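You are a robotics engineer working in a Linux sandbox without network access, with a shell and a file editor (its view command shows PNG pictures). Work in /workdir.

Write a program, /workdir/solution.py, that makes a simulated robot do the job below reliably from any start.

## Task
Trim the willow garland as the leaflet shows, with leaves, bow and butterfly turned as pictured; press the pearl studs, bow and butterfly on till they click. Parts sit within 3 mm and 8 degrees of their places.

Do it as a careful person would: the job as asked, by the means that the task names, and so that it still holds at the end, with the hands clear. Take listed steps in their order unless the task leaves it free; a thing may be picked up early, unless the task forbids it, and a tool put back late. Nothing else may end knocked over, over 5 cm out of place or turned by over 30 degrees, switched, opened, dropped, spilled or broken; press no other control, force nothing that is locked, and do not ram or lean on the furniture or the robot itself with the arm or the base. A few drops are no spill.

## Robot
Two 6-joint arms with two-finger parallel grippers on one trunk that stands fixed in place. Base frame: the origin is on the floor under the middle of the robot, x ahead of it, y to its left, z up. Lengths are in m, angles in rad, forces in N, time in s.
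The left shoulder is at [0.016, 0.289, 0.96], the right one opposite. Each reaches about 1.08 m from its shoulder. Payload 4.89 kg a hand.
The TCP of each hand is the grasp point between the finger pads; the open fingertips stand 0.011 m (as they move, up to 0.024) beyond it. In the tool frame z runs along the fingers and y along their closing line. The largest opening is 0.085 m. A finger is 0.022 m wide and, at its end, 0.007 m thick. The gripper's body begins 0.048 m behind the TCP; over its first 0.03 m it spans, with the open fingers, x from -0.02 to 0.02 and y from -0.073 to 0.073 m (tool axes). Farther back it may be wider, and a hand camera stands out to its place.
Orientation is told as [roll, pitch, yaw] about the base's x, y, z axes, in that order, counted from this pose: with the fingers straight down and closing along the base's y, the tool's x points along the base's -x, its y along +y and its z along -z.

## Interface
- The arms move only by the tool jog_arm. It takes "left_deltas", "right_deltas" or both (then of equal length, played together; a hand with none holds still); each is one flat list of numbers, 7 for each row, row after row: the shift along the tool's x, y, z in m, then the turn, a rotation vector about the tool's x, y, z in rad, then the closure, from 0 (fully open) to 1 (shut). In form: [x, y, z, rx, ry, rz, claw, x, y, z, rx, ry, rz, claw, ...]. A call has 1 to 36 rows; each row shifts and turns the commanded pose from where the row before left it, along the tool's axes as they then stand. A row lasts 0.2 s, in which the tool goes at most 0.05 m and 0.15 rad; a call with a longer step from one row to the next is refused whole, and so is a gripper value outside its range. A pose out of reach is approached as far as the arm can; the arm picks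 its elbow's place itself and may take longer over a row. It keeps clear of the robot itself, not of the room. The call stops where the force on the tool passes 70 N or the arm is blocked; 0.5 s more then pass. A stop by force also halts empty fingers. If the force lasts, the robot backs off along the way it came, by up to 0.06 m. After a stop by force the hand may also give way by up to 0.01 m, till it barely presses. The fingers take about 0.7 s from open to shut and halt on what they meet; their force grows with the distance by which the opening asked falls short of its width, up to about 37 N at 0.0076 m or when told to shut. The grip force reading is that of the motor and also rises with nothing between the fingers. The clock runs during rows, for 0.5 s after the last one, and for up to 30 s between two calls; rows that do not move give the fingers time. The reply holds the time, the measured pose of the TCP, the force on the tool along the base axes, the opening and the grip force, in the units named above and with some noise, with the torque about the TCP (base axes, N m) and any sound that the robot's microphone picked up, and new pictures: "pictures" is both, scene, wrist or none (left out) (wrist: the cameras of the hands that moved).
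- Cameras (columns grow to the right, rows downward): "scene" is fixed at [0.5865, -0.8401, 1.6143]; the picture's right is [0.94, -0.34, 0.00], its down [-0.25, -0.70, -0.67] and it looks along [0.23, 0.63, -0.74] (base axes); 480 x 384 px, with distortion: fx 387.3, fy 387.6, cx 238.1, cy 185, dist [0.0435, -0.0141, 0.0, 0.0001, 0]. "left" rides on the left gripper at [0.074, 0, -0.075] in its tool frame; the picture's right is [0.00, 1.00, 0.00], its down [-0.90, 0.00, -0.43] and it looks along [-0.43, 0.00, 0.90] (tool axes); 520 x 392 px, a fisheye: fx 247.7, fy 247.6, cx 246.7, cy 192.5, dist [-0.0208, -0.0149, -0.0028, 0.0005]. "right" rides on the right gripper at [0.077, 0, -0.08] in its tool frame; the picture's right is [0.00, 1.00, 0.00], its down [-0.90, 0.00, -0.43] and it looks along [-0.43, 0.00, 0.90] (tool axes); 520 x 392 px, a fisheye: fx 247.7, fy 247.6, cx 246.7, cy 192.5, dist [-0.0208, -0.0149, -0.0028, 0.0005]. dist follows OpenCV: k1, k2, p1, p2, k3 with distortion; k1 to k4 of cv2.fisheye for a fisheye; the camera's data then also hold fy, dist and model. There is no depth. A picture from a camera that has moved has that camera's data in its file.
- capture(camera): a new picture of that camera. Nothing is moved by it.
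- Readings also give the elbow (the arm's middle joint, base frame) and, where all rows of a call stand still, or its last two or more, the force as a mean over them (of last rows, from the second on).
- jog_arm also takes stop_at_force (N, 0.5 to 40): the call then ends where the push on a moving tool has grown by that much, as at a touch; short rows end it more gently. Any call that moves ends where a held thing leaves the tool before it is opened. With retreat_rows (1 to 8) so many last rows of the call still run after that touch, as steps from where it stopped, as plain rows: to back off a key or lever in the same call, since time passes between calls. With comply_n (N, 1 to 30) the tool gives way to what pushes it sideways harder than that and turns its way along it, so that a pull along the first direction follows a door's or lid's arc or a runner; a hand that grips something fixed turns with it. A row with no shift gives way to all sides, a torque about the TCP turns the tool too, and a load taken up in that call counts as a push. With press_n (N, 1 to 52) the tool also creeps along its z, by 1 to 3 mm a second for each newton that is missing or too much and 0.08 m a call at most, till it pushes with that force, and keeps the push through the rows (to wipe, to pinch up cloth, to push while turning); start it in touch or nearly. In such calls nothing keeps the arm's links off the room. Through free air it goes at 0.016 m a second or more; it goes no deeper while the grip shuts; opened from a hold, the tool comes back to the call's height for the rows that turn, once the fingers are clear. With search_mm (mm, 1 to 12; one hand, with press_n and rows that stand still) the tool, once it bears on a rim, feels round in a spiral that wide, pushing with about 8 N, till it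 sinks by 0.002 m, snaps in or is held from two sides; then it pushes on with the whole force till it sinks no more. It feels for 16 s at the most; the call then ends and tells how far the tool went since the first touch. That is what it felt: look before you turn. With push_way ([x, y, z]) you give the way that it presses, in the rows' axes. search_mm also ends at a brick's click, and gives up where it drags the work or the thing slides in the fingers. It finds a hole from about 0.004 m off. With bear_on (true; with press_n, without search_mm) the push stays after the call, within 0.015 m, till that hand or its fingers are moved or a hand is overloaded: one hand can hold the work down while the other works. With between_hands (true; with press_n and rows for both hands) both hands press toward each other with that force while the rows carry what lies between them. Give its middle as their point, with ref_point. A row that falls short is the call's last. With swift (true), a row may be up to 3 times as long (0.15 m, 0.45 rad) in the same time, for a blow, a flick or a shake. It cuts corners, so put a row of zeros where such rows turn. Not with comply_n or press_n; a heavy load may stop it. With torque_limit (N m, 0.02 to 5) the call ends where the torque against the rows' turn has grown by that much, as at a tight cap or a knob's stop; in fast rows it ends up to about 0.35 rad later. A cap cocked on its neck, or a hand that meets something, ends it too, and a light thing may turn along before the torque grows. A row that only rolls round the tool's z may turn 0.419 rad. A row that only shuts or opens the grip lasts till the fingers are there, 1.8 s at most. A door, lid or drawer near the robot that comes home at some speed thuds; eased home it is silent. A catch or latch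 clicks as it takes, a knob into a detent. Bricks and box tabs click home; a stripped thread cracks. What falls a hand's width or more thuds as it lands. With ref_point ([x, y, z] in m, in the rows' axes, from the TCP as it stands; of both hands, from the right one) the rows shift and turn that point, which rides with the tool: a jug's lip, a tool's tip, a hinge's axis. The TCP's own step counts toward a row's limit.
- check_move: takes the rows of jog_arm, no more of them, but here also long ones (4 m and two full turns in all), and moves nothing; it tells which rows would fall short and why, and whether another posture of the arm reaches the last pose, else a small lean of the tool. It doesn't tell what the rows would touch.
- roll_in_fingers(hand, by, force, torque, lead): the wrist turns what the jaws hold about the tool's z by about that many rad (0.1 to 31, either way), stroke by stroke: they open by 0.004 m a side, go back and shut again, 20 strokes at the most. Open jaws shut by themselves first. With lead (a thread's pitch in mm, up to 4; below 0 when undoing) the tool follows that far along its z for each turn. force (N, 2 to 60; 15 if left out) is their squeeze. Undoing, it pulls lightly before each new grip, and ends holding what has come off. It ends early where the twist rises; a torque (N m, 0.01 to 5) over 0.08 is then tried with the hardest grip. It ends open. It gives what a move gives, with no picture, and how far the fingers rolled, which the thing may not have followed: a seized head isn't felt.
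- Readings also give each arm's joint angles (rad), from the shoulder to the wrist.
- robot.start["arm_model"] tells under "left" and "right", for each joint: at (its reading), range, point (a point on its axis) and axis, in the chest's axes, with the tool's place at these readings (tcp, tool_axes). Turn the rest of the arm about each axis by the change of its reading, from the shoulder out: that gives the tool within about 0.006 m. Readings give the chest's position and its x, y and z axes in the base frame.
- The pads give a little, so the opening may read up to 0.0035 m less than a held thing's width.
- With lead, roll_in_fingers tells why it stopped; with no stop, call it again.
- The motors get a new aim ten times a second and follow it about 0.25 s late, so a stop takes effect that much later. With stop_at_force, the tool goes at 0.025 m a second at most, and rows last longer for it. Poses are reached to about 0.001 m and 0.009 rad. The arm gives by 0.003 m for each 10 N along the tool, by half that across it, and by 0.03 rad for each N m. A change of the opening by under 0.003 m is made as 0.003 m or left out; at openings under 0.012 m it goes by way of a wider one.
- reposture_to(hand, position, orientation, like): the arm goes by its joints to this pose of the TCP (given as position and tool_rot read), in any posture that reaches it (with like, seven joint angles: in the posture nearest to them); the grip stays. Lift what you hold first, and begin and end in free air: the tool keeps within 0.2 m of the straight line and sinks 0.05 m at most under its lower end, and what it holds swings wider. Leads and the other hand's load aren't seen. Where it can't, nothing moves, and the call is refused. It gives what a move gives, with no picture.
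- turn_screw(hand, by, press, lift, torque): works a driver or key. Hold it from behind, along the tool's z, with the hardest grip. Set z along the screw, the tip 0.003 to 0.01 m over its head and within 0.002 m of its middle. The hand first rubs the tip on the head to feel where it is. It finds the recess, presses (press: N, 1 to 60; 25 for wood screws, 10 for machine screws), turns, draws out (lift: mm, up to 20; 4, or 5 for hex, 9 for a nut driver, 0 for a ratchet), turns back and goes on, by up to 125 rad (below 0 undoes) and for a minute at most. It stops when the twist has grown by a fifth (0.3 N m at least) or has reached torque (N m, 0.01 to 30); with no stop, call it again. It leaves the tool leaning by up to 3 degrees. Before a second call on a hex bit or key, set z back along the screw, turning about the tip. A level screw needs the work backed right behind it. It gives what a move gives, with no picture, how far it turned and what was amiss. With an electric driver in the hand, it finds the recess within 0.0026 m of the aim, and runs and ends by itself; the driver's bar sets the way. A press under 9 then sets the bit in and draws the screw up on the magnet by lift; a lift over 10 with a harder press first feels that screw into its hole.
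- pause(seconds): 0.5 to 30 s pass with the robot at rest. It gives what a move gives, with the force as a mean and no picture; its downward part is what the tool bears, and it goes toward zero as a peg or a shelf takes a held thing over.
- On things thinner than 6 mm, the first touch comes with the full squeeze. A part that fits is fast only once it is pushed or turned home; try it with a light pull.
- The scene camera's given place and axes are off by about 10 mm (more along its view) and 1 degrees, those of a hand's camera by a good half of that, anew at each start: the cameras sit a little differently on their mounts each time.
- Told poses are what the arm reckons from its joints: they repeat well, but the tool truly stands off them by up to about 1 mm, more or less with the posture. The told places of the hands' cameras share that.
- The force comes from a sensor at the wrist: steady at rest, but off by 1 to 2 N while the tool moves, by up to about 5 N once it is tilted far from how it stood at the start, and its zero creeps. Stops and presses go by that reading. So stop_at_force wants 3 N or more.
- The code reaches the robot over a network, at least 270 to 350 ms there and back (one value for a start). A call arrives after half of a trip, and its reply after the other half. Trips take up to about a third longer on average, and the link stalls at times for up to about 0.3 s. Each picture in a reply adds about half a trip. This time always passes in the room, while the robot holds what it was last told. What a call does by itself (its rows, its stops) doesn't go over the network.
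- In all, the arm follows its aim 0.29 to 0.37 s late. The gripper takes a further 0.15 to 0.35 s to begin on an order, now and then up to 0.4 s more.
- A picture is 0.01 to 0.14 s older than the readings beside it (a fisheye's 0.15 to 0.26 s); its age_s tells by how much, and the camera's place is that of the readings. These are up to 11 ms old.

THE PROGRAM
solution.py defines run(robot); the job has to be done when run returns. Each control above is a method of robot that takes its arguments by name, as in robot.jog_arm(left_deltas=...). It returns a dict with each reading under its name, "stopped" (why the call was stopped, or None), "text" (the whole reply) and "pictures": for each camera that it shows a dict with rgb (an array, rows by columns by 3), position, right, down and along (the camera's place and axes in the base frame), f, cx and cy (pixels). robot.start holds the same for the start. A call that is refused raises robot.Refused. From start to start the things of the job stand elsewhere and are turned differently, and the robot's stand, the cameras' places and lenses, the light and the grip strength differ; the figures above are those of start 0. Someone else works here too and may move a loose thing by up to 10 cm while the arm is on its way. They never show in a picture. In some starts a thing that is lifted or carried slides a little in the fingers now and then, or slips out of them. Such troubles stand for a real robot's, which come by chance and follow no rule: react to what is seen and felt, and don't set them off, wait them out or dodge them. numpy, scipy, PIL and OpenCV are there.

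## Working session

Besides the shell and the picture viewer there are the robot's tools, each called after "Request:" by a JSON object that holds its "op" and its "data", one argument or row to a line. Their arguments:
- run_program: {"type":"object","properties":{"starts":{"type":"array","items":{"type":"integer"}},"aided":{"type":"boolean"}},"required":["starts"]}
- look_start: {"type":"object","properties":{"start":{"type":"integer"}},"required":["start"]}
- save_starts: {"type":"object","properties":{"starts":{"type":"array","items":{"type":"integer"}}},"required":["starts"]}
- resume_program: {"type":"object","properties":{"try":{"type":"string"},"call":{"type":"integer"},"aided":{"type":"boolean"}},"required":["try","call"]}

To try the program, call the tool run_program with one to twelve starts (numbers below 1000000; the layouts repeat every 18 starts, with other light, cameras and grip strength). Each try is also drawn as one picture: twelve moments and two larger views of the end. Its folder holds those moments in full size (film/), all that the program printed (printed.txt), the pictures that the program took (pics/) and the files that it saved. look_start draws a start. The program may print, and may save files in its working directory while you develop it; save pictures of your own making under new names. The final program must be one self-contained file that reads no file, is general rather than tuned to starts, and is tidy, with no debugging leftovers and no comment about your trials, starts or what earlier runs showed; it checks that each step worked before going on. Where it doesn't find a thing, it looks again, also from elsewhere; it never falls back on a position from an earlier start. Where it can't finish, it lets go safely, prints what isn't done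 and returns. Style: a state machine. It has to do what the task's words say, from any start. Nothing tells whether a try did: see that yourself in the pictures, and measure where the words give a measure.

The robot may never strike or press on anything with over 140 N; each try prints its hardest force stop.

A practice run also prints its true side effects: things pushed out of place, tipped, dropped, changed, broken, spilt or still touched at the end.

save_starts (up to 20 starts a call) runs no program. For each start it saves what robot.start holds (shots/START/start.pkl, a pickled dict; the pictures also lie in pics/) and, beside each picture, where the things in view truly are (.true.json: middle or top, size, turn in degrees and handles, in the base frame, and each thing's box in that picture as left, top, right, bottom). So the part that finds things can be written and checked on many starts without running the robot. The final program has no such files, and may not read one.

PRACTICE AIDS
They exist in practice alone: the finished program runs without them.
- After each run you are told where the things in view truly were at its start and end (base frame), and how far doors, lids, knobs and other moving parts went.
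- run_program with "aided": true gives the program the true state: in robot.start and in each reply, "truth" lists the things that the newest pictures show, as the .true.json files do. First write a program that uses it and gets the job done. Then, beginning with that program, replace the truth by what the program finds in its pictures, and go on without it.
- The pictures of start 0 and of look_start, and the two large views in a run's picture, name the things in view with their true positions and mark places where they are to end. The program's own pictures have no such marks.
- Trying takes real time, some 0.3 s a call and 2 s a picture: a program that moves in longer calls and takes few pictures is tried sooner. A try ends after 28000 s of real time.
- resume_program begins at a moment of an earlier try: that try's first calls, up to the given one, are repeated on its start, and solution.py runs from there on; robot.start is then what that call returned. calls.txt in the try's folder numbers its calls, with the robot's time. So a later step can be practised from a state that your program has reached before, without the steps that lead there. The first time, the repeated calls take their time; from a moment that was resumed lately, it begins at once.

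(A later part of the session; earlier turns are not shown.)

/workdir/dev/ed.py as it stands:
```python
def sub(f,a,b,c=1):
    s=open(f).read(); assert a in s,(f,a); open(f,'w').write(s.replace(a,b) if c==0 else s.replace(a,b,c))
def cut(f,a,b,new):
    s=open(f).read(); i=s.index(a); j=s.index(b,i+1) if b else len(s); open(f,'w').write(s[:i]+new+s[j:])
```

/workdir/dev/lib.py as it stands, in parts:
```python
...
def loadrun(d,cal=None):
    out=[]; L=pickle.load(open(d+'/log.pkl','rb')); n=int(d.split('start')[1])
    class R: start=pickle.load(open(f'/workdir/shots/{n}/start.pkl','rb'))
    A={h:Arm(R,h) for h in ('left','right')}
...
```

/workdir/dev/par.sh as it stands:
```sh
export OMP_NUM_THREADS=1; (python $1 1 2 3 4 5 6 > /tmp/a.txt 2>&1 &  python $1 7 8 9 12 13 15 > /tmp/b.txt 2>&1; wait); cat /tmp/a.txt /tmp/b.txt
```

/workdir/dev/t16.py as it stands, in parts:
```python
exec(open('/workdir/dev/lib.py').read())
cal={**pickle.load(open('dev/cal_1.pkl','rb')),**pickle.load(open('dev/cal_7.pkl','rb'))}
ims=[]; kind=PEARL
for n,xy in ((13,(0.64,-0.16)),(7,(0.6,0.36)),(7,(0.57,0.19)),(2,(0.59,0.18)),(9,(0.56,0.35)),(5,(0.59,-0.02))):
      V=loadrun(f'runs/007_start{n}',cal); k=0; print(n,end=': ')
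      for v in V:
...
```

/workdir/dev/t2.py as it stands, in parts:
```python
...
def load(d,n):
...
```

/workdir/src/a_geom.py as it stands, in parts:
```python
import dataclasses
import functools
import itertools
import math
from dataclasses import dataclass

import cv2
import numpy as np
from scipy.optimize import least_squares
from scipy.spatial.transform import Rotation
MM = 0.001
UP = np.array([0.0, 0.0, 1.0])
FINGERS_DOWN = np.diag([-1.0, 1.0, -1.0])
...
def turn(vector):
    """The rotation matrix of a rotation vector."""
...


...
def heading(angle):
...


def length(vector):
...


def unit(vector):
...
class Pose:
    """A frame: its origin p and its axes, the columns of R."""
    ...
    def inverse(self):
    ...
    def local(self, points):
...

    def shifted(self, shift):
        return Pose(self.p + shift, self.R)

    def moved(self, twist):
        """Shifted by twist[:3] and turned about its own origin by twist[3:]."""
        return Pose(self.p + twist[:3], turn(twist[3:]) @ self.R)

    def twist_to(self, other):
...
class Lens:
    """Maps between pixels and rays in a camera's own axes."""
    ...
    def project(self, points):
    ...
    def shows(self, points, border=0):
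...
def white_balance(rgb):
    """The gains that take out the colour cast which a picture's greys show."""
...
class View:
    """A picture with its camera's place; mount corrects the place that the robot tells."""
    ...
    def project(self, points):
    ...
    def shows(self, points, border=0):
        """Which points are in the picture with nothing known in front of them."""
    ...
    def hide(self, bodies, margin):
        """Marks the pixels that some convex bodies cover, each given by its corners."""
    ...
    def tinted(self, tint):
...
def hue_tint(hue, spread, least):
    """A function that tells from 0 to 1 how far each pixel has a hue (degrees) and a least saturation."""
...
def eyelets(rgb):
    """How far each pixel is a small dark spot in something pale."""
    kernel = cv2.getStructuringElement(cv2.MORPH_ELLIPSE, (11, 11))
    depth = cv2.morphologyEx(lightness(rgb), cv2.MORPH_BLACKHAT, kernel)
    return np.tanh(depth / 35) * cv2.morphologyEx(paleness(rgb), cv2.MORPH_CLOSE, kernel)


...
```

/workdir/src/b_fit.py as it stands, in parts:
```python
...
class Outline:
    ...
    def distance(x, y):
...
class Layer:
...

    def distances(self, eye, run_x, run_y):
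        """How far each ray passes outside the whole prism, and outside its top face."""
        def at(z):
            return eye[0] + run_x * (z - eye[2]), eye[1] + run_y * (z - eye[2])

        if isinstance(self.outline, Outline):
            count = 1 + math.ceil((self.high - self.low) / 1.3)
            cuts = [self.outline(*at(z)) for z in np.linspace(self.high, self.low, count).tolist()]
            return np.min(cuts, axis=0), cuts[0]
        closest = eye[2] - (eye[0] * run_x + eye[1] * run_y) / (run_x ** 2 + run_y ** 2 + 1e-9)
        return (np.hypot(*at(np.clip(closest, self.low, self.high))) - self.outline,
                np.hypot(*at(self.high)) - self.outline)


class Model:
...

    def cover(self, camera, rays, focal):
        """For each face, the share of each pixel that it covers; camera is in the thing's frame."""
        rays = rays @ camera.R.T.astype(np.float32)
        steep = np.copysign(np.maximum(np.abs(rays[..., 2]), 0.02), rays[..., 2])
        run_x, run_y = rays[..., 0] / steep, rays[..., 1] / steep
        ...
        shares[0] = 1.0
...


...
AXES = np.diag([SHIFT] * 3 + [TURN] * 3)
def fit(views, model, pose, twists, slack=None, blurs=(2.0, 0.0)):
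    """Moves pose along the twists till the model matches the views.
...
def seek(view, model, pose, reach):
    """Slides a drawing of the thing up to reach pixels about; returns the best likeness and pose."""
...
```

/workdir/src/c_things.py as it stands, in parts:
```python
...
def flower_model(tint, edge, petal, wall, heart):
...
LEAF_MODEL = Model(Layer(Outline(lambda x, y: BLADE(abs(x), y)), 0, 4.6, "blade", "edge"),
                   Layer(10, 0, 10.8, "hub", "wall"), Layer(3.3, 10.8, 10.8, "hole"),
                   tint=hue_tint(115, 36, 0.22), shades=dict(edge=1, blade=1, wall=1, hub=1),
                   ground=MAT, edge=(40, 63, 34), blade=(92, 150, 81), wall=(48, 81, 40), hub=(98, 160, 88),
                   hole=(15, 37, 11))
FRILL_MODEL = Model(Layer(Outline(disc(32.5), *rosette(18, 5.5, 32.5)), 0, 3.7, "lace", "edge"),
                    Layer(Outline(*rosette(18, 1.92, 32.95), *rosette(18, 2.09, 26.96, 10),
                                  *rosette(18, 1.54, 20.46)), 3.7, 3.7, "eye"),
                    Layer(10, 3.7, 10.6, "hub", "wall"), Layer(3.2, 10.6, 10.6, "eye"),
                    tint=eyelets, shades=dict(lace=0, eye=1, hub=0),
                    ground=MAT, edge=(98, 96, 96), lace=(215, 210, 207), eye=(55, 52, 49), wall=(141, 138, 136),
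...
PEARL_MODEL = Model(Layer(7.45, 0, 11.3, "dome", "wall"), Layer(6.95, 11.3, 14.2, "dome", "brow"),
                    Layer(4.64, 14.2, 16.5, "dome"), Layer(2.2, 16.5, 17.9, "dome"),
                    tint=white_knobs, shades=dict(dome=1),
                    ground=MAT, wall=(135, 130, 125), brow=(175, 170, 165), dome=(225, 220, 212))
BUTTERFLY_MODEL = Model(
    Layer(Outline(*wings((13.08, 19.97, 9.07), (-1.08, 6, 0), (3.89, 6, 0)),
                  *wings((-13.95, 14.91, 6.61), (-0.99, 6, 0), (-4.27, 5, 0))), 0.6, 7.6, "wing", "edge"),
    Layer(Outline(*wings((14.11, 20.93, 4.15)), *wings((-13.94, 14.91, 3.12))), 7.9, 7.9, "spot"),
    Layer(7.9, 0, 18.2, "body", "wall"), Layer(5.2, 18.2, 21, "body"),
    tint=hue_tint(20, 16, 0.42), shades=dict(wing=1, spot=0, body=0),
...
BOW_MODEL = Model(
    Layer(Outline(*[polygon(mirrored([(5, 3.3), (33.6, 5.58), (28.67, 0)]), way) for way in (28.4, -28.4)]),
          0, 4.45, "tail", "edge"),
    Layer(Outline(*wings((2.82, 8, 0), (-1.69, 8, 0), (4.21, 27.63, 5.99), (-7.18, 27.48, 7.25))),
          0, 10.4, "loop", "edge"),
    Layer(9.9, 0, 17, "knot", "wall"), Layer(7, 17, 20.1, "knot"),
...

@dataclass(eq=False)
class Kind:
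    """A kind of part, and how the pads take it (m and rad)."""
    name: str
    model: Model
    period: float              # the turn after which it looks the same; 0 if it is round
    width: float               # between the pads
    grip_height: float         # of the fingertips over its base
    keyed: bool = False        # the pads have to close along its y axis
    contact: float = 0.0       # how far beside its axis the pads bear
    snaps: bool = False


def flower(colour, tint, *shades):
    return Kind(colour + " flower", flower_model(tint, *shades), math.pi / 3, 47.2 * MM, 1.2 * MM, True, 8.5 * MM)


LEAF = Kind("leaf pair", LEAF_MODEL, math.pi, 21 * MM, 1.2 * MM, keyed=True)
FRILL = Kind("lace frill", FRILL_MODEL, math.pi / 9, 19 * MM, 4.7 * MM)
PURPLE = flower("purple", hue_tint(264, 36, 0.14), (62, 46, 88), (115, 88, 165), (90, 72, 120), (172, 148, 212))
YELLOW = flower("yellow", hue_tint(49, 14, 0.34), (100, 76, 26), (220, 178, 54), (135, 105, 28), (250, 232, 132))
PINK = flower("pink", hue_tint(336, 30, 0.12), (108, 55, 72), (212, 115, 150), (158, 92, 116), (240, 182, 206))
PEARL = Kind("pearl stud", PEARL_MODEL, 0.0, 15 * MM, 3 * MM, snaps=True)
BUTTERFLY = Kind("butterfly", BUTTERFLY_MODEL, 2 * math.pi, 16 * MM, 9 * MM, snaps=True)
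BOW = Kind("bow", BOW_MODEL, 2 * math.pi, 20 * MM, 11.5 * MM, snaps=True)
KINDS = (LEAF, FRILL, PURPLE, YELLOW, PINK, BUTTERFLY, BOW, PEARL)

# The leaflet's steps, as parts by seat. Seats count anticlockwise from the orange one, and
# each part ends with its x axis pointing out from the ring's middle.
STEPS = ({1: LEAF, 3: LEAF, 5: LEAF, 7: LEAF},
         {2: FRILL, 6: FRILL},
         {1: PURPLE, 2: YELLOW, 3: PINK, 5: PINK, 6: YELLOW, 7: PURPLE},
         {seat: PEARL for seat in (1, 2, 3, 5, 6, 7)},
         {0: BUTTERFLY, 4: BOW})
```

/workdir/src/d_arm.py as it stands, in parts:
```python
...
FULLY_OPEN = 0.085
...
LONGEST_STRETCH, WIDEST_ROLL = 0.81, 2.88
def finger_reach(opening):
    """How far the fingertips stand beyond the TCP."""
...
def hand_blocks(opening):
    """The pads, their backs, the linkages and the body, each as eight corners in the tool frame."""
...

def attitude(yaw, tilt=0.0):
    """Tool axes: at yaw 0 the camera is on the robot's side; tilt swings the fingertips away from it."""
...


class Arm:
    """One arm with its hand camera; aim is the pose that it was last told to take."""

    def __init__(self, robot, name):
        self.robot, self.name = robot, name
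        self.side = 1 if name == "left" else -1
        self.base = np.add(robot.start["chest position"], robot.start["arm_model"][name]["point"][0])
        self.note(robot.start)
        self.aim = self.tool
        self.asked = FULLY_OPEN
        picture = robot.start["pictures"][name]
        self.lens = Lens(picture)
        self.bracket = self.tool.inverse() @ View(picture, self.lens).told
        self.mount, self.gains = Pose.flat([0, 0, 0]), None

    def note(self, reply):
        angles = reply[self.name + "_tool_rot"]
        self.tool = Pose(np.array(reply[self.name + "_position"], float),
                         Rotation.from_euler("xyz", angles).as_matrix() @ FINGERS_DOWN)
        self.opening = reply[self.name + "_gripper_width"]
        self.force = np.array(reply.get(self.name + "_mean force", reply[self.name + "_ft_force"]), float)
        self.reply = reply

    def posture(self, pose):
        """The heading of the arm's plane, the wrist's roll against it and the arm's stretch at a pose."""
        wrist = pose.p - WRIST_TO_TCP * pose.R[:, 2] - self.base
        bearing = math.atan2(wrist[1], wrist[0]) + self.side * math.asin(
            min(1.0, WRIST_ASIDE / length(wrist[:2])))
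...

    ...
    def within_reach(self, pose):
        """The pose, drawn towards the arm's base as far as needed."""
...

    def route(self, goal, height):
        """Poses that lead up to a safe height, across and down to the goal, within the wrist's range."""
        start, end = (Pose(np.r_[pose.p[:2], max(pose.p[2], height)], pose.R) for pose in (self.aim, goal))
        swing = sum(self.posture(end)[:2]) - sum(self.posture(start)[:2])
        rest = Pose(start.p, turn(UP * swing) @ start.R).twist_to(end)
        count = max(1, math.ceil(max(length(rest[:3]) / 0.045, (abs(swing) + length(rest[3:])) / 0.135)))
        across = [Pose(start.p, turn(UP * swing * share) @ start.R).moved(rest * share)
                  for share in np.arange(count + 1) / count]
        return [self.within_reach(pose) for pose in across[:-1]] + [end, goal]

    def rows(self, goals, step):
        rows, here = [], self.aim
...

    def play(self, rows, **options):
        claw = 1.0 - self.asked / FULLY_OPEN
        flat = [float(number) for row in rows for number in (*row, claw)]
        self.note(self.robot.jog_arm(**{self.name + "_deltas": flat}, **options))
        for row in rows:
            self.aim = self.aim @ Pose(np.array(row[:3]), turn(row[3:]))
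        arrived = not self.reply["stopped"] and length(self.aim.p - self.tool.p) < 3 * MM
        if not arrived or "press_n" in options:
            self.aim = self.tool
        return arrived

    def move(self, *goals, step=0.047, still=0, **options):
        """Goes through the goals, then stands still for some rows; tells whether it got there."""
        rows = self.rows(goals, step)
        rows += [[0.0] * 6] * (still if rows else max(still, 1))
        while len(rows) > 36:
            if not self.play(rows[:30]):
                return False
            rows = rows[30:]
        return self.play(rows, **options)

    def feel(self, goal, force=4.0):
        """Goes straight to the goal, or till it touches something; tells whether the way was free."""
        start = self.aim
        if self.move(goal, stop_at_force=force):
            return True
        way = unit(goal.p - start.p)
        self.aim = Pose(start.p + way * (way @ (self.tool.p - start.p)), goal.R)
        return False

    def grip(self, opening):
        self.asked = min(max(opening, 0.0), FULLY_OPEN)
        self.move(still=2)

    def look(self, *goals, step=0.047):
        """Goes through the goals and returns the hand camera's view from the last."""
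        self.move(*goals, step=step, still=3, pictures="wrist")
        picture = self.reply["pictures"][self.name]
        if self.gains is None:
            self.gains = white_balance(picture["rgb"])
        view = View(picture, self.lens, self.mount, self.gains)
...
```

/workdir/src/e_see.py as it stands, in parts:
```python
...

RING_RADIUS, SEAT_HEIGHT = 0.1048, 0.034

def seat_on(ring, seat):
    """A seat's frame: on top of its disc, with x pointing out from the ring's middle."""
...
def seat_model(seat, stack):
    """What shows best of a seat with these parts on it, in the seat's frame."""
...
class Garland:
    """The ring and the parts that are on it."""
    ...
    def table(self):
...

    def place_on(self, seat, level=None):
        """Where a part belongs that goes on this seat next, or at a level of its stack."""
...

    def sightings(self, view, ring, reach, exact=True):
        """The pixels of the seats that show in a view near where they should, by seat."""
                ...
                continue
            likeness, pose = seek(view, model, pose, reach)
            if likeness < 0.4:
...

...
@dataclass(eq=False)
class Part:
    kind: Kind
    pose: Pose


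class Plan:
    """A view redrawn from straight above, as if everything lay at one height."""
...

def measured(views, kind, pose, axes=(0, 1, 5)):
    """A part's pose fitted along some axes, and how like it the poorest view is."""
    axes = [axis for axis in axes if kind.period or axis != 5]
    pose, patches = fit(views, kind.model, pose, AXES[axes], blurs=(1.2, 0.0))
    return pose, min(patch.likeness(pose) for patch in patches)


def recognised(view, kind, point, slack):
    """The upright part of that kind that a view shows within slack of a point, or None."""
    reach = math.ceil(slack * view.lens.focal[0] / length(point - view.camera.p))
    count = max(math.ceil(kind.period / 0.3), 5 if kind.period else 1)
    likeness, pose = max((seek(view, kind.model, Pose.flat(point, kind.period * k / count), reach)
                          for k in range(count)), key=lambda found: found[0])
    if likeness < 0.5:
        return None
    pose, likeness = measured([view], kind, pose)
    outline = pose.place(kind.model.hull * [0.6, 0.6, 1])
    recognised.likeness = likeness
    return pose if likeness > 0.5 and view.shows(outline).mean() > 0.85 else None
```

```bash
cd /workdir; python - <<'E'
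exec(open('dev/ed.py').read())
sub('src/a_geom.py','import dataclasses\n','import collections\nimport copy\nimport dataclasses\n')
sub('src/a_geom.py','return np.tanh(depth / 35) *','return 3 * np.tanh(depth / 35) *')
sub('src/a_geom.py','''    def shifted(self, shift):
        return Pose(self.p + shift, self.R)
''','''    def shifted(self, shift):
        return Pose(self.p + shift, self.R)

    def at_height(self, z):
        return Pose(np.r_[self.p[:2], z], self.R)
''')
sub('src/b_fit.py','''    def distances(self, eye, run_x, run_y):''','''    def gap(self, x, y):
        return self.outline(x, y) if isinstance(self.outline, Outline) else np.hypot(x, y) - self.outline

    def distances(self, eye, run_x, run_y):''')
sub('src/b_fit.py','''    def cover(self, camera, rays, focal):''','''    @functools.cached_property
    def footprint(self):
        """Points spread over its underside."""
        x, y = np.mgrid[-45:46:3, -45:46:3].astype(np.float32)
        inside = np.min([layer.gap(x, y) for layer in self.layers], axis=0) < 0
        return MM * np.dstack([x, y, 0 * x])[inside]

    def cover(self, camera, rays, focal):''')
cut('src/c_things.py','@dataclass(eq=False)\nclass Kind','KINDS =','''@dataclass(eq=False)
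class Hold:
    """A way for the pads to take a part (mm and degrees)."""
    width: float               # between the pads
    height: float              # of the fingertips over the part's base
    yaws: range = range(0, 360, 10)
    contact: float = 0.0       # how far beside the part's axis the pads have to bear
    steepest: float = 90.0     # the most that the hand may be tilted
    firm: bool = True          # whether it is good for putting the part on, or only for moving it


@dataclass(eq=False)
class Kind:
    """A kind of part; it looks the same after each turn by its period (degrees; 0 if it is round)."""
    name: str
    model: Model
    period: int
    holds: tuple
    snaps: bool = False
    pointed: bool = False      # the leaflet prescribes how it is turned


def flower(colour, tint, *colours):
    holds = (Hold(47.2, 1.2, range(0, 360, 60), 8.5, 10), Hold(52, 1.2, range(30, 360, 60), firm=False))
    return Kind(colour + " flower", flower_model(tint, *colours), 60, holds)


LEAF = Kind("leaf pair", LEAF_MODEL, 180, (Hold(21, 1.2, range(0, 360, 180), 4), Hold(19, 5.6, firm=False)),
            pointed=True)
FRILL = Kind("lace frill", FRILL_MODEL, 20, (Hold(19, 4.7),))
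PURPLE = flower("purple", hue_tint(264, 36, 0.14), (62, 46, 88), (115, 88, 165), (90, 72, 120), (172, 148, 212))
YELLOW = flower("yellow", hue_tint(49, 14, 0.34), (100, 76, 26), (220, 178, 54), (135, 105, 28), (250, 232, 132))
PINK = flower("pink", hue_tint(336, 30, 0.12), (108, 55, 72), (212, 115, 150), (158, 92, 116), (240, 182, 206))
PEARL = Kind("pearl stud", PEARL_MODEL, 0, (Hold(15, 3),), snaps=True)
BUTTERFLY = Kind("butterfly", BUTTERFLY_MODEL, 360, (Hold(16, 9),), snaps=True, pointed=True)
BOW = Kind("bow", BOW_MODEL, 360, (Hold(20, 11.5),), snaps=True, pointed=True)
''')
f='src/d_arm.py'
sub(f,'''def attitude(yaw, tilt=0.0):''','''CAMERA_BLOCK = MM * np.array([[x, y, z] for z in (-60, -110) for x in (35, 100) for y in (-25, 25)])


@functools.cache
def hand_points(opening):
    """Points spread through the hand and its camera, in the tool frame."""
    z, x, y = (np.linspace([1, 0], [0, 1], count) for count in (4, 5, 6))
    weights = np.einsum("ai,bj,ck->abcijk", z, x, y).reshape(-1, 8)
    return np.concatenate([weights @ block for block in (*hand_blocks(opening), CAMERA_BLOCK)])


def attitude(yaw, tilt=0.0):''')
cut(f,'class Arm:','    def posture','''class Arm:
    """One arm with its hand camera; aim is the pose that it was last told to take."""

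    def __init__(self, robot, name):
        self.robot, self.name = robot, name
        self.side = 1 if name == "left" else -1
        self.base = np.add(robot.start["chest position"], robot.start["arm_model"][name]["point"][0])
        self.offset = np.zeros(3)
        self.clicked = False
        self.note(robot.start)
        self.aim = self.tool
        self.asked = FULLY_OPEN
        picture = robot.start["pictures"][name]
        self.lens = Lens(picture)
        self.view = View(picture, self.lens)
        self.bracket = self.tool.inverse() @ self.view.told
        self.mount, self.gains = Pose.flat([0, 0, 0]), None

    def note(self, reply):
        angles = reply[self.name + "_tool_rot"]
        self.tool = Pose(reply[self.name + "_position"] + self.offset,
                         Rotation.from_euler("xyz", angles).as_matrix() @ FINGERS_DOWN)
        self.opening = reply[self.name + "_gripper_width"]
        self.clicked |= bool(re.search(r"heard:.*(snap|click)", reply.get("text", "")))
        self.reply = reply

''')
cut(f,'    def route(self','    def rows','''    def route(self, goal, height):
        """Poses that lead up to a safe height, across and down to the goal, within the wrist's range."""
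        start, end = (pose.at_height(max(pose.p[2], height)) for pose in (self.aim, goal))
        swing = sum(self.posture(end)[:2]) - sum(self.posture(start)[:2])
        rest = Pose(start.p, turn(UP * swing) @ start.R).twist_to(end)
        count = max(1, math.ceil(max(length(rest[:3]) / 0.045, (abs(swing) + length(rest[3:])) / 0.135)))
        across = [Pose(start.p, turn(UP * swing * share) @ start.R).moved(rest * share)
                  for share in np.arange(count + 1) / count]
        return [self.within_reach(pose) for pose in across] + [goal]

''')
cut(f,'    def play(self',None,'''    def play(self, rows, **options):
        claw = 1.0 - self.asked / FULLY_OPEN
        flat = [float(number) for row in rows for number in (*row, claw)]
        self.note(self.robot.jog_arm(**{self.name + "_deltas": flat}, **options))
        for row in rows:
            self.aim = self.aim @ Pose(np.array(row[:3]), turn(row[3:]))
        if self.reply["stopped"] or "press_n" in options or length(self.aim.p - self.tool.p) > 3 * MM:
            self.aim = self.tool
        return not self.reply["stopped"]

    def move(self, *goals, step=0.047, still=0, **options):
        """Goes through the goals, then stands still for some rows; tells whether nothing stopped it."""
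        rows = self.rows(goals, step)
        rows += [[0.0] * 6] * (still if rows else max(still, 1))
        while len(rows) > 36:
            if not self.play(rows[:30]):
                return False
            rows = rows[30:]
        return self.play(rows, **options)

    def settle(self, goal):
        """Comes down to the goal from just above it, making up for what the arm stood off its aim."""
        self.aim = Pose(self.tool.p, self.aim.R)
        return self.move(goal, step=3 * MM, still=1)

    def feel(self, goal, step=2.5 * MM, force=4.0):
        """Goes straight to the goal, or till it touches something; tells whether the way was free."""
        start = self.aim
        if self.move(goal, step=max(step, length(goal.p - start.p) / 30), stop_at_force=force):
            return True
        way = unit(goal.p - start.p)
        self.aim = Pose(start.p + way * (way @ (self.tool.p - start.p)), goal.R)
        return False

    def press(self, force, **options):
        """Pushes straight down."""
        self.move(still=5, press_n=force, push_way=(-self.aim.R[2]).tolist(), **options)

    def grip(self, opening):
        self.asked = min(max(opening, 0.0), FULLY_OPEN)
        self.move(still=2)

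    def look(self, *goals):
        """Goes through the goals and returns the hand camera's view from the last."""
        self.move(*goals, still=3, pictures="wrist")
        picture = self.reply["pictures"].get(self.name) or self.robot.capture(camera=self.name)["pictures"][self.name]
        if self.gains is None:
            self.gains = white_balance(picture["rgb"])
        self.view = View(picture, self.lens, self.mount, self.gains)
        tool = self.view.told @ self.bracket.inverse()
        self.offset = self.offset + tool.p - self.tool.p
        self.aim = self.tool = tool
        self.view.hide([tool.place(block) for block in hand_blocks(self.opening)], 2)
        return self.view

    def outlook(self, pose, bodies):
        """What the camera would have before it at a pose, with some bodies (tool frame) in the hand."""
        view = copy.copy(self.view)
        view.camera, view.hidden = pose @ self.bracket @ self.mount, ~self.lens.usable
        view.hide([pose.place(body) for body in (*hand_blocks(self.opening), *bodies)], 4)
        return view

    def camera_at(self, point, yaw=0.0, tilt=0.0):
        R = attitude(yaw, tilt)
        return self.within_reach(Pose(point - R @ self.bracket.p, R))

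    def aimed_at(self, point, yaw, tilt, distance, aside=0.0):
        """The pose from which the camera sees a point at a distance, aside (rad) from its axis."""
        sight = attitude(yaw, tilt) @ self.bracket.R @ [0.0, math.sin(aside), math.cos(aside)]
        return self.camera_at(point - distance * sight, yaw, tilt)
''')
sub('src/a_geom.py','import math\n','import math\nimport re\n')
f='src/e_see.py'
cut(f,'    def sightings(self','            likeness, pose = seek','''    def in_sight(self, view, ring):
        """The seats that a view has clear before it."""
        seats = []
        for seat, stack in enumerate(self.stacks):
            pose = seat_on(ring, seat)
            core = pose.place([[x, y, z] for x in (-0.009, 0.009) for y in (-0.009, 0.009)
                               for z in (0.0, seat_model(seat, stack).height)])
            if view.shows(core, 4).all() and unit(view.camera.p - pose.p)[2] > 0.5:
                seats.append(seat)
        return seats

    def sightings(self, view, ring, reach, exact=True):
        """The pixels of the seats that show in a view near where they should, by seat."""
        found = {}
        for seat in self.in_sight(view, ring):
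            stack = self.stacks[seat]
            model, pose = seat_model(seat, stack), seat_on(ring, seat)
''')
sub(f,'''class Part:
    kind: Kind
    pose: Pose
''','''class Part:
    kind: Kind
    pose: Pose
    likeness: float = 1.0
''')
cut(f,'def measured(views',None,'''def measured(views, kind, pose, axes=(0, 1, 5)):
    """The part with its pose fitted along some axes; its likeness is that of the poorest view."""
    axes = [axis for axis in axes if kind.period or axis != 5]
    pose, patches = fit(views, kind.model, pose, AXES[axes], blurs=(1.2, 0.0))
    return Part(kind, pose, min(patch.likeness(pose) for patch in patches))


def recognised(view, kind, point, slack):
    """The upright part of that kind that a view shows within slack of a point, or None."""
    reach = math.ceil(slack * view.lens.focal[0] / length(point - view.camera.p))
    yaws = np.linspace(0, kind.period, max(kind.period // 17, 5 if kind.period else 1), endpoint=False)
    likeness, pose = max((seek(view, kind.model, Pose.flat(point, yaw), reach) for yaw in np.radians(yaws)),
                         key=lambda found: found[0])
    if likeness < 0.5:
        return None
    part = measured([view], kind, pose)
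    clear = view.shows(part.pose.place(kind.model.hull * [0.6, 0.6, 1])).mean() > 0.85
    return part if clear and part.likeness > LIKE_ENOUGH else None


def parts_in(view, kinds, garland):
    """The parts of some kinds that seem to stand on the table in a view."""
    plan, parts = Plan(view, garland.table + 6 * MM), []
    for kind in kinds:
        for x, y, _ in plan.spots(view.tinted(kind.model.tint), kind.model.radius):
            point = np.array([x, y, garland.table])
            if garland.distance(point) < -5 * MM:
                continue
            part = recognised(view, kind, point, 0.6 * kind.model.radius + 6 * MM)
            if part and garland.distance(part.pose.p) > 0 and not any(map(part.matches, parts)):
                parts.append(part)
    return parts


def confirmed(sightings):
    """The parts on which two views agree, best first; sightings has a list of parts for each view."""
    parts = []
    for part in sorted(itertools.chain(*sightings), key=lambda part: -part.likeness):
        twins = sorted(twin.likeness for twin in itertools.chain(*sightings) if part.matches(twin))
        if len(twins) > 1 and not any(part.matches(other, 12 * MM) for other in parts):
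            parts.append(Part(part.kind, part.pose, twins[-2]))
    return sorted(parts, key=lambda part: -part.likeness)
''')
sub(f,'''    likeness: float = 1.0
''','''    likeness: float = 1.0

    def matches(self, other, slack=6 * MM):
        return self.kind is other.kind and length(self.pose.p - other.pose.p) < slack
''')
sub(f,'''@dataclass(eq=False)
class Part:''','''LIKE_ENOUGH = 0.6


@dataclass(eq=False)
class Part:''')
sub(f,'RING_RADIUS, SEAT_HEIGHT = 0.1048, 0.034','RING_RADIUS, WILLOW_RADIUS, SEAT_HEIGHT = 0.1048, 0.018, 0.034')
sub(f,'''    def place_on(self, seat''','''    def distance(self, points):
        """How far points are from the willow, seen from above."""
        return np.abs(np.linalg.norm((points - self.pose.p)[..., :2], axis=-1) - RING_RADIUS) - WILLOW_RADIUS

    def things(self, stacks, but=None):
        """The poses and models of the seats and of some stacks of parts on them."""
        for seat, stack in enumerate(stacks):
            pose = seat_on(self.pose, seat)
            if seat != but:
                yield pose, seat_model(seat, ())
                for kind in stack:
                    yield pose, kind.model
                    pose = pose.shifted(UP * kind.model.height)

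    def place_on(self, seat''')
E
cat > src/f_plan.py <<'E'


# ---------------------------------------------------------------- planning

TRAVEL_HEIGHT = 0.118          # of the TCP over the table
SPARE_OPENING = 12 * MM
FITTING_TILTS = (0, 8, -8, 14, -14, 20, -20)
MOVING_TILTS = (0, 8, -8, 14, -14, -20, -28, -36, -44)


@functools.cache
def grasp(hold, yaw, tilt):
    """The tool's pose in the frame of a part that it holds; yaw and tilt are in degrees."""
    yaw, tilt = math.radians(yaw), math.radians(tilt)
    R, way = attitude(yaw, tilt), math.copysign(MM, tilt)
    overlap = min(11 * math.cos(tilt), hold.contact + 2 / max(math.tan(abs(tilt)), 1e-3))
    lowest_corner = UP * hold.height * MM - way * overlap * heading(yaw)
    return Pose(lowest_corner - way * 11 * R[:, 0] - finger_reach(hold.width * MM) * R[:, 2], R)


def clearance(things, clouds):
    """For each cloud of points, how far it can come straight down past some things (pose, model)."""
    least = np.full(len(clouds), np.inf)
    for pose, model in things:
        if length(np.clip(pose.p, clouds.min(axis=(0, 1)), clouds.max(axis=(0, 1))) - pose.p) < 0.07:
            x, y, z = np.moveaxis(pose.local(clouds) / MM, -1, 0).astype(np.float32)
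            for layer in model.layers:
                least = np.minimum(least, MM * np.maximum(layer.gap(x, y), z - layer.high).min(axis=1))
    return least


def stacks_after(step):
    return [tuple(parts[seat] for parts in STEPS[:step + 1] if seat in parts) for seat in range(8)]


def step_of(kind):
    return next(step for step, parts in enumerate(STEPS) if kind in parts.values())


@dataclass
class Task:
    """One arm takes one part to a seat, or else to a spot on the table."""
    cost: float
    arm: Arm
    part: Part
    hold: Hold
    yaw: int                   # of the hand against the part
    tilt: int
    spin: int                  # of the part against its seat or spot
    seat: int = None
    spot: np.ndarray = None

    @property
    def grasp(self):
        return grasp(self.hold, self.yaw, self.tilt)


def cheapest(tasks):
    return min(filter(None, tasks), key=lambda task: task.cost, default=None)


class Planner:
    """Chooses how to take parts and where to put them down in between."""

    def __init__(self, arms, garland, parts):
        self.arms, self.garland, self.parts = arms, garland, parts
        self.table_points, self.table_views = [], []

    def strains(self, arm, place, hold, tilt, things, willow=True):
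        """How awkward the hand is at each yaw at which it can hold a part in that place."""
        costs = {}
        for yaw in hold.yaws:
            _, roll, stretch = arm.posture((place @ grasp(hold, yaw, tilt)).at_height(self.garland.table + TRAVEL_HEIGHT))
            if abs(roll) < WIDEST_ROLL and stretch < LONGEST_STRETCH:
                costs[yaw] = 0.04 * abs(tilt) + 0.1 * roll ** 2 + 10 * max(0.0, stretch - 0.79)
        if not costs:
            return {}
        hand = hand_points(hold.width * MM + SPARE_OPENING)
        clouds = np.array([(place @ grasp(hold, yaw, tilt)).place(hand) for yaw in costs])
        gaps = clearance(things, clouds)
        if willow:
            over = clouds[..., 2] - self.garland.pose.p[2]
            gaps = np.minimum(gaps, np.maximum(self.garland.distance(clouds), over).min(axis=1))
        return {yaw: cost + 100 * max(0.0, 10 * MM - gap) for (yaw, cost), gap in zip(costs.items(), gaps) if gap > MM}

    def around(self, part, stacks):
        others = [(other.pose, other.kind.model) for other in self.parts if other is not part]
        return others + list(self.garland.things(stacks))

    def lies_open(self, pose, kind, stacks):
        """Whether nothing on the ring overhangs a part that lies there."""
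        return clearance(self.garland.things(stacks), pose.place(kind.model.footprint)[None])[0] > 2 * MM

    def fitting(self, arm, part, seat, stacks, pose=None):
        """The best way for an arm to put a part, from its own or another pose, straight on a seat."""
        pose, kind = pose or part.pose, part.kind
        if not self.lies_open(pose, kind, stacks):
            return None
        hold, best = kind.holds[0], None
        below = stacks_after(step_of(kind) - 1)[seat]
        place = seat_on(self.garland.pose, seat).shifted(UP * sum(under.model.height for under in below))
        for tilt in FITTING_TILTS:
            if abs(tilt) > hold.steepest or best and best.cost < 0.08 * abs(tilt):
                break
            picks = self.strains(arm, pose, hold, tilt, self.around(part, stacks))
            puts = picks and self.strains(arm, place, hold, tilt, self.garland.things(stacks, seat), False)
            best = cheapest([best] + [Task(picks[a] + puts[b], arm, part, hold, a, tilt, b - a, seat)
                                      for a in picks for b in puts if (b - a) % (kind.period or 1) == 0])
        return best

    def liftable(self, part, stacks):
        """All ways to take a part up, best first."""
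        things = self.around(part, stacks)
        return sorted((Task(cost + (not hold.firm), arm, part, hold, yaw, tilt, 0)
                       for arm in self.arms for hold in part.kind.holds
                       for tilt in MOVING_TILTS if abs(tilt) <= hold.steepest
                       for yaw, cost in self.strains(arm, part.pose, hold, tilt, things).items()),
                      key=lambda task: task.cost)

    def gets_trapped(self, part):
        """Whether the parts that go on the ring before it will keep the hand from a part."""
        if self.garland.distance(part.pose.p) > 0.1:
            return False
        stacks = stacks_after(step_of(part.kind))
        return not (self.lies_open(part.pose, part.kind, stacks)
                    and any(task.cost < 1.5 for task in self.liftable(part, stacks)))

    def is_bare(self, spot, radius):
        """Whether two of the views of the table showed nothing but even ground round a spot."""
        points = spot + np.array([share * radius * heading(k * math.pi / 12)
                                  for share in (0.2, 0.4, 0.6, 0.8, 1.0) for k in range(24)])
        spreads = []
        for view in self.table_views:
            if view.shows(points).all():
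                u, v = np.round(view.project(points)).astype(int).T
                spreads.append(np.ptp(np.log(view.rgb[v, u] + 40), axis=0).max())
        return len(spreads) > 1 and sorted(spreads)[1] < 0.3

    def free_spots(self, part):
        """Bare places on the table between the things seen on it, best first."""
        ring, radius = self.garland.pose, part.kind.model.radius
        hull = cv2.convexHull(np.array(self.table_points, np.float32)[:, :2])
        spots = []
        for x, y in itertools.product(np.arange(-10, 11) * 0.02, np.arange(-20, 21) * 0.02):
            spot = ring.place([x, y, -SEAT_HEIGHT])
            room = min([length(spot - other.pose.p) - other.kind.model.radius
                        for other in self.parts if other is not part] + [self.garland.distance(spot) - 0.025]) - radius
            if room > 0.012 and cv2.pointPolygonTest(hull, spot[:2].tolist(), True) > 0.5 * radius:
                stretch = min(length((spot - arm.base)[:2]) for arm in self.arms)
                spots.append((length(spot - part.pose.p) + 2 * max(0.0, stretch - 0.84) - 5 * min(room, 0.05), spot))
        spots.sort(key=lambda entry: entry[0])
        return (spot for _, spot in spots if self.is_bare(spot, radius + 8 * MM))

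    def moving(self, part, seat):
        """A way to bring a part to a spot from where it can go straight on its seat when its turn comes."""
        now, later = self.garland.stacks, stacks_after(step_of(part.kind))
        picks = self.liftable(part, now)[:3]
        for spot in itertools.islice(self.free_spots(part), 25):
            for pick in picks:
                anyhow = dataclasses.replace(pick.hold, yaws=range(0, 360, 20))
                puts = self.strains(pick.arm, Pose.flat(spot), anyhow, pick.tilt, self.around(part, now))
                tasks = []
                for yaw in sorted(puts, key=puts.get)[:6]:
                    pose = Pose.flat(spot, math.radians(yaw - pick.yaw))
                    onward = cheapest(self.fitting(arm, part, seat, later, pose) for arm in self.arms)
                    if onward:
                        tasks.append(dataclasses.replace(pick, cost=puts[yaw] + onward.cost,
                                                         spin=yaw - pick.yaw, spot=spot))
                if tasks:
                    return cheapest(tasks)
        return None

    def pairs(self, wanted):
        """The seats of a step, each with the part that suits it, taken from right to left."""
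        for kind in dict.fromkeys(wanted.values()):
            seats = [seat for seat in wanted if wanted[seat] is kind]
            parts = [part for part in self.parts if part.kind is kind]
            costs = [[length(part.pose.p - seat_on(self.garland.pose, seat).p) ** 2 for part in parts] for seat in seats]
            for row, column in zip(*linear_sum_assignment(costs)):
                yield seats[row], parts[column]

    def next_task(self, step, wanted, busy):
        """What to do next for a step that still wants some seats filled; the busy arm is favoured."""
        for later in STEPS[step + 1:]:
            for seat, part in self.pairs(later):
                if self.lies_open(part.pose, part.kind, self.garland.stacks) and self.gets_trapped(part):
                    task = self.moving(part, seat)
                    if task:
                        return task
        pairs = sorted(self.pairs(wanted), key=lambda pair: -busy.side * pair[1].pose.p[1])
        for seat, part in pairs:
            task = (cheapest(self.fitting(arm, part, seat, self.garland.stacks) for arm in self.arms)
                    or self.moving(part, seat))
            if task:
                return task
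        return None
E
sed -i 's/from scipy.optimize import least_squares/from scipy.optimize import least_squares, linear_sum_assignment/' src/a_geom.py
cat > dev/t17.py <<'E'
exec(open('/workdir/dev/lib.py').read())
cal={**pickle.load(open('dev/cal_1.pkl','rb')),**pickle.load(open('dev/cal_7.pkl','rb'))}
for n in map(int,sys.argv[1:]):
    V=[v for v in loadrun(f'runs/007_start{n}',cal) if v.tag=='survey']; t0=time.time()
    g=Garland(); g.pose=Pose(*cal[n,'right'][2:])
    f=f'dev/parts_{n}.pkl'
    if not os.path.exists(f):
        P=confirmed([parts_in(v,KINDS,g) for v in V]); pickle.dump([(KINDS.index(p.kind),p.pose.p,p.pose.R,p.likeness) for p in P],open(f,'wb'))
    P=[Part(KINDS[k],Pose(p,R),l) for k,p,R,l in pickle.load(open(f,'rb'))]
    need=collections.Counter(k for s in STEPS for k in s.values())
    print(n,'found',[sum(p.kind is k for p in P) for k in KINDS],'%.0fs'%(time.time()-t0)); t0=time.time()
    P=[p for k in KINDS for p in [q for q in P if q.kind is k][:need[k]]]
    class R: start=pickle.load(open(f'/workdir/shots/{n}/start.pkl','rb'))
    arms=[Arm(R,h) for h in ('right','left')]; pl=Planner(arms,g,P); pl.table_views=V
    pl.table_points=[p.pose.p for p in P]+[seat_on(g.pose,s).p for s in range(8)]; busy=arms[1]; o=[]
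    for it in range(40):
        step=next((i for i in range(5) if any(len(g.stacks[s])<len(stacks_after(i)[s]) for s in range(8))),None)
        if step is None: break
        wanted={s:k for s,k in STEPS[step].items() if g.stacks[s]!=stacks_after(step)[s]}
        t=pl.next_task(step,wanted,busy)
        if t is None: o.append('STUCK %s'%{s:k.name for s,k in wanted.items()}); break
        busy=t.arm
        if t.seat is None:
            o.append('[%s %s t%d %.2f,%.2f>%.2f,%.2f]'%(t.arm.name[0],t.part.kind.name[:4],t.tilt,*t.part.pose.p[:2],*t.spot[:2])); t.part.pose=Pose.flat(t.spot,math.radians(t.spin))
        else:
            o.append('%s%d%s'%(t.arm.name[0],t.seat,'t%d'%t.tilt if t.tilt else '')+('(%.1f)'%t.cost if t.cost>1.5 else '')); P.remove(t.part); g.stacks[t.seat]+=(t.part.kind,)
    print('  ',*o,'%.0fs'%(time.time()-t0))
E
sh dev/par.sh dev/t17.py
```

```text
1 found [4, 2, 2, 2, 2, 1, 1, 6] 26s
   l3 l1 r5 r7 r6 l2 l2 l1 l3 r6 r5 r7 r6 r5 r7t20(1.6) l2 l3 l1 l4 r0t20(1.8) 5s
2 found [4, 2, 2, 2, 2, 1, 1, 6] 28s
Traceback (most recent call last):
  File "/workdir/dev/t17.py", line 20, in <module>
    t=pl.next_task(step,wanted,busy)
  File "/workdir/src/f_plan.py", line 193, in next_task
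    or self.moving(part, seat))
       ~~~~~~~~~~~^^^^^^^^^^^^
  File "/workdir/src/f_plan.py", line 158, in moving
    for spot in itertools.islice(self.free_spots(part), 25):
                                 ~~~~~~~~~~~~~~~^^^^^^
  File "/workdir/src/f_plan.py", line 142, in free_spots
    hull = cv2.convexHull(np.array(self.table_points, np.float32)[:, :2])
cv2.error: OpenCV(4.12.0) /io/opencv/modules/imgproc/src/convhull.cpp:143: error: (-215:Assertion failed) total >= 0 && (depth == CV_32F || depth == CV_32S) in function 'convexHull'

7 found [4, 2, 2, 2, 2, 1, 1, 7] 25s
Traceback (most recent call last):
  File "/workdir/dev/t17.py", line 20, in <module>
    t=pl.next_task(step,wanted,busy)
  File "/workdir/src/f_plan.py", line 187, in next_task
    task = self.moving(part, seat)
  File "/workdir/src/f_plan.py", line 158, in moving
    for spot in itertools.islice(self.free_spots(part), 25):
                                 ~~~~~~~~~~~~~~~^^^^^^
  File "/workdir/src/f_plan.py", line 142, in free_spots
    hull = cv2.convexHull(np.array(self.table_points, np.float32)[:, :2])
cv2.error: OpenCV(4.12.0) /io/opencv/modules/imgproc/src/convhull.cpp:143: error: (-215:Assertion failed) total >= 0 && (depth == CV_32F || depth == CV_32S) in function 'convexHull'
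```

```bash
cd /workdir; sed -i 's/np.array(self.table_points, np.float32)\[:, :2\]/np.array([point[:2] for point in self.table_points], np.float32)/' src/f_plan.py; sh dev/par.sh dev/t17.py
```

```text
1 found [4, 2, 2, 2, 2, 1, 1, 6] 0s
   l3 l1 r5 r7 r6 l2 l2 l1 l3 r6 r5 r7 r6 r5 r7t20(1.6) l2 l3 l1 l4 r0t20(1.8) 5s
2 found [4, 2, 2, 2, 2, 1, 1, 6] 0s
   r1t14 r7t20(1.8) r5 l3 l2 r6 r6 r5t8 r7t8 l3 l1t8 l2 l1t8 l2 l3 [r pear t-36 1.08,-0.30>0.90,-0.31] r6 r5 r7t8 r0t14 l4 8s
3 found [4, 2, 2, 2, 2, 1, 1, 6] 26s
   l3 l1 r7 r5 r6 l2 l2 l1 l3 r7t8 r5 [r yell t-20 1.02,-0.30>0.92,-0.40] r6 r6 r7t8 r5 l3 l2 l1 l4 r0t8 44s
4 found [4, 2, 2, 2, 2, 1, 1, 6] 23s
   l3 r1 r5 r7 r6 l2 l2 r1 [r purp t-20 1.04,-0.41>0.79,-0.38] r7 r5 r6 l3 l2 l1 l3 r7t14 r6 r5 r0 l4 25s
5 found [4, 2, 2, 2, 2, 1, 1, 6] 21s
   r1t8 r7 r5 l3 l2 r6t8 r5 r7 r6 l2 r1 l3 l2 l1t8 l3 r7t14 r5 r6 [r butt t-28 1.05,-0.33>0.91,-0.41] r0 l4 7s
6 found [4, 2, 2, 2, 2, 1, 1, 6] 25s
   [l yell t0 0.80,0.15>0.74,0.20] l1 l3 r5 r7 r6t14 l2 l3 l2 l1 r6 r5 r7t8 r5 r6 r7t8 r3 l1 l2 l4 r0t8 25s
7 found [4, 2, 2, 2, 2, 1, 1, 7] 0s
   [r purp t0 0.81,-0.17>0.79,-0.23] r7 r5 l1 r3 r6 l2 l1 l2 r3 r5 r6t8 r7 r7t14 r6 r5 r3 l1 l2 l4 r0t8 23s
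8 found [4, 2, 2, 2, 2, 1, 1, 6] 25s
   l1 l3 r5 r7 r6 l2 l2 l1 l3 r7 [r yell t-28 1.07,-0.37>0.88,-0.27] r5 r6 r5 r6 r7t8 r3 l1 l2 l4 r0t8 29s
9 found [4, 2, 2, 2, 2, 1, 1, 6] 19s
   l1 l3 r5 r7 r6 l2 l1 l2 r3 [r pink t14 1.02,-0.34>0.95,-0.35] r5 r6 [r purp t14 1.00,-0.22>0.91,-0.35] r7 r5 r6 r7t8 l1 l3 l2 l4 r0t8 6s
12 found [4, 2, 2, 2, 2, 1, 1, 6] 23s
   r3 [r leaf t-28 1.08,-0.48>0.81,-0.32] r5 r7 r1 r6 l2 l3 l2t8 r1 [r purp t14 1.02,-0.39>0.81,-0.32] r6 r5 r7 r6 r5 r3 r7t8 l2 l1 l4 r0t8 23s
13 found [4, 2, 2, 2, 2, 1, 1, 9] 28s
   [r yell t0 0.87,-0.16>0.79,-0.23] r7 r5 l1 r3 r6t14 l2 l2 l1 l3 r6 r5 r7 r7t14 r6 r5 r3 l2 l1 l4 [r butt t0 0.95,-0.34>0.88,-0.35] r0t8 44s
15 found [4, 2, 2, 2, 2, 1, 1, 6] 23s
   [r yell t0 0.88,-0.20>0.85,-0.28] r5 r7t8 l3 r1t14 r6 l2 l1t8 l2 l3 r7t8 [r pink t14 1.02,-0.38>0.91,-0.37] r5 r6 [r pear t-36 1.08,-0.29>0.90,-0.31] r7t8 r6 r5 l1t8 l3 l2 l4 r0t20(1.9) 41s
```

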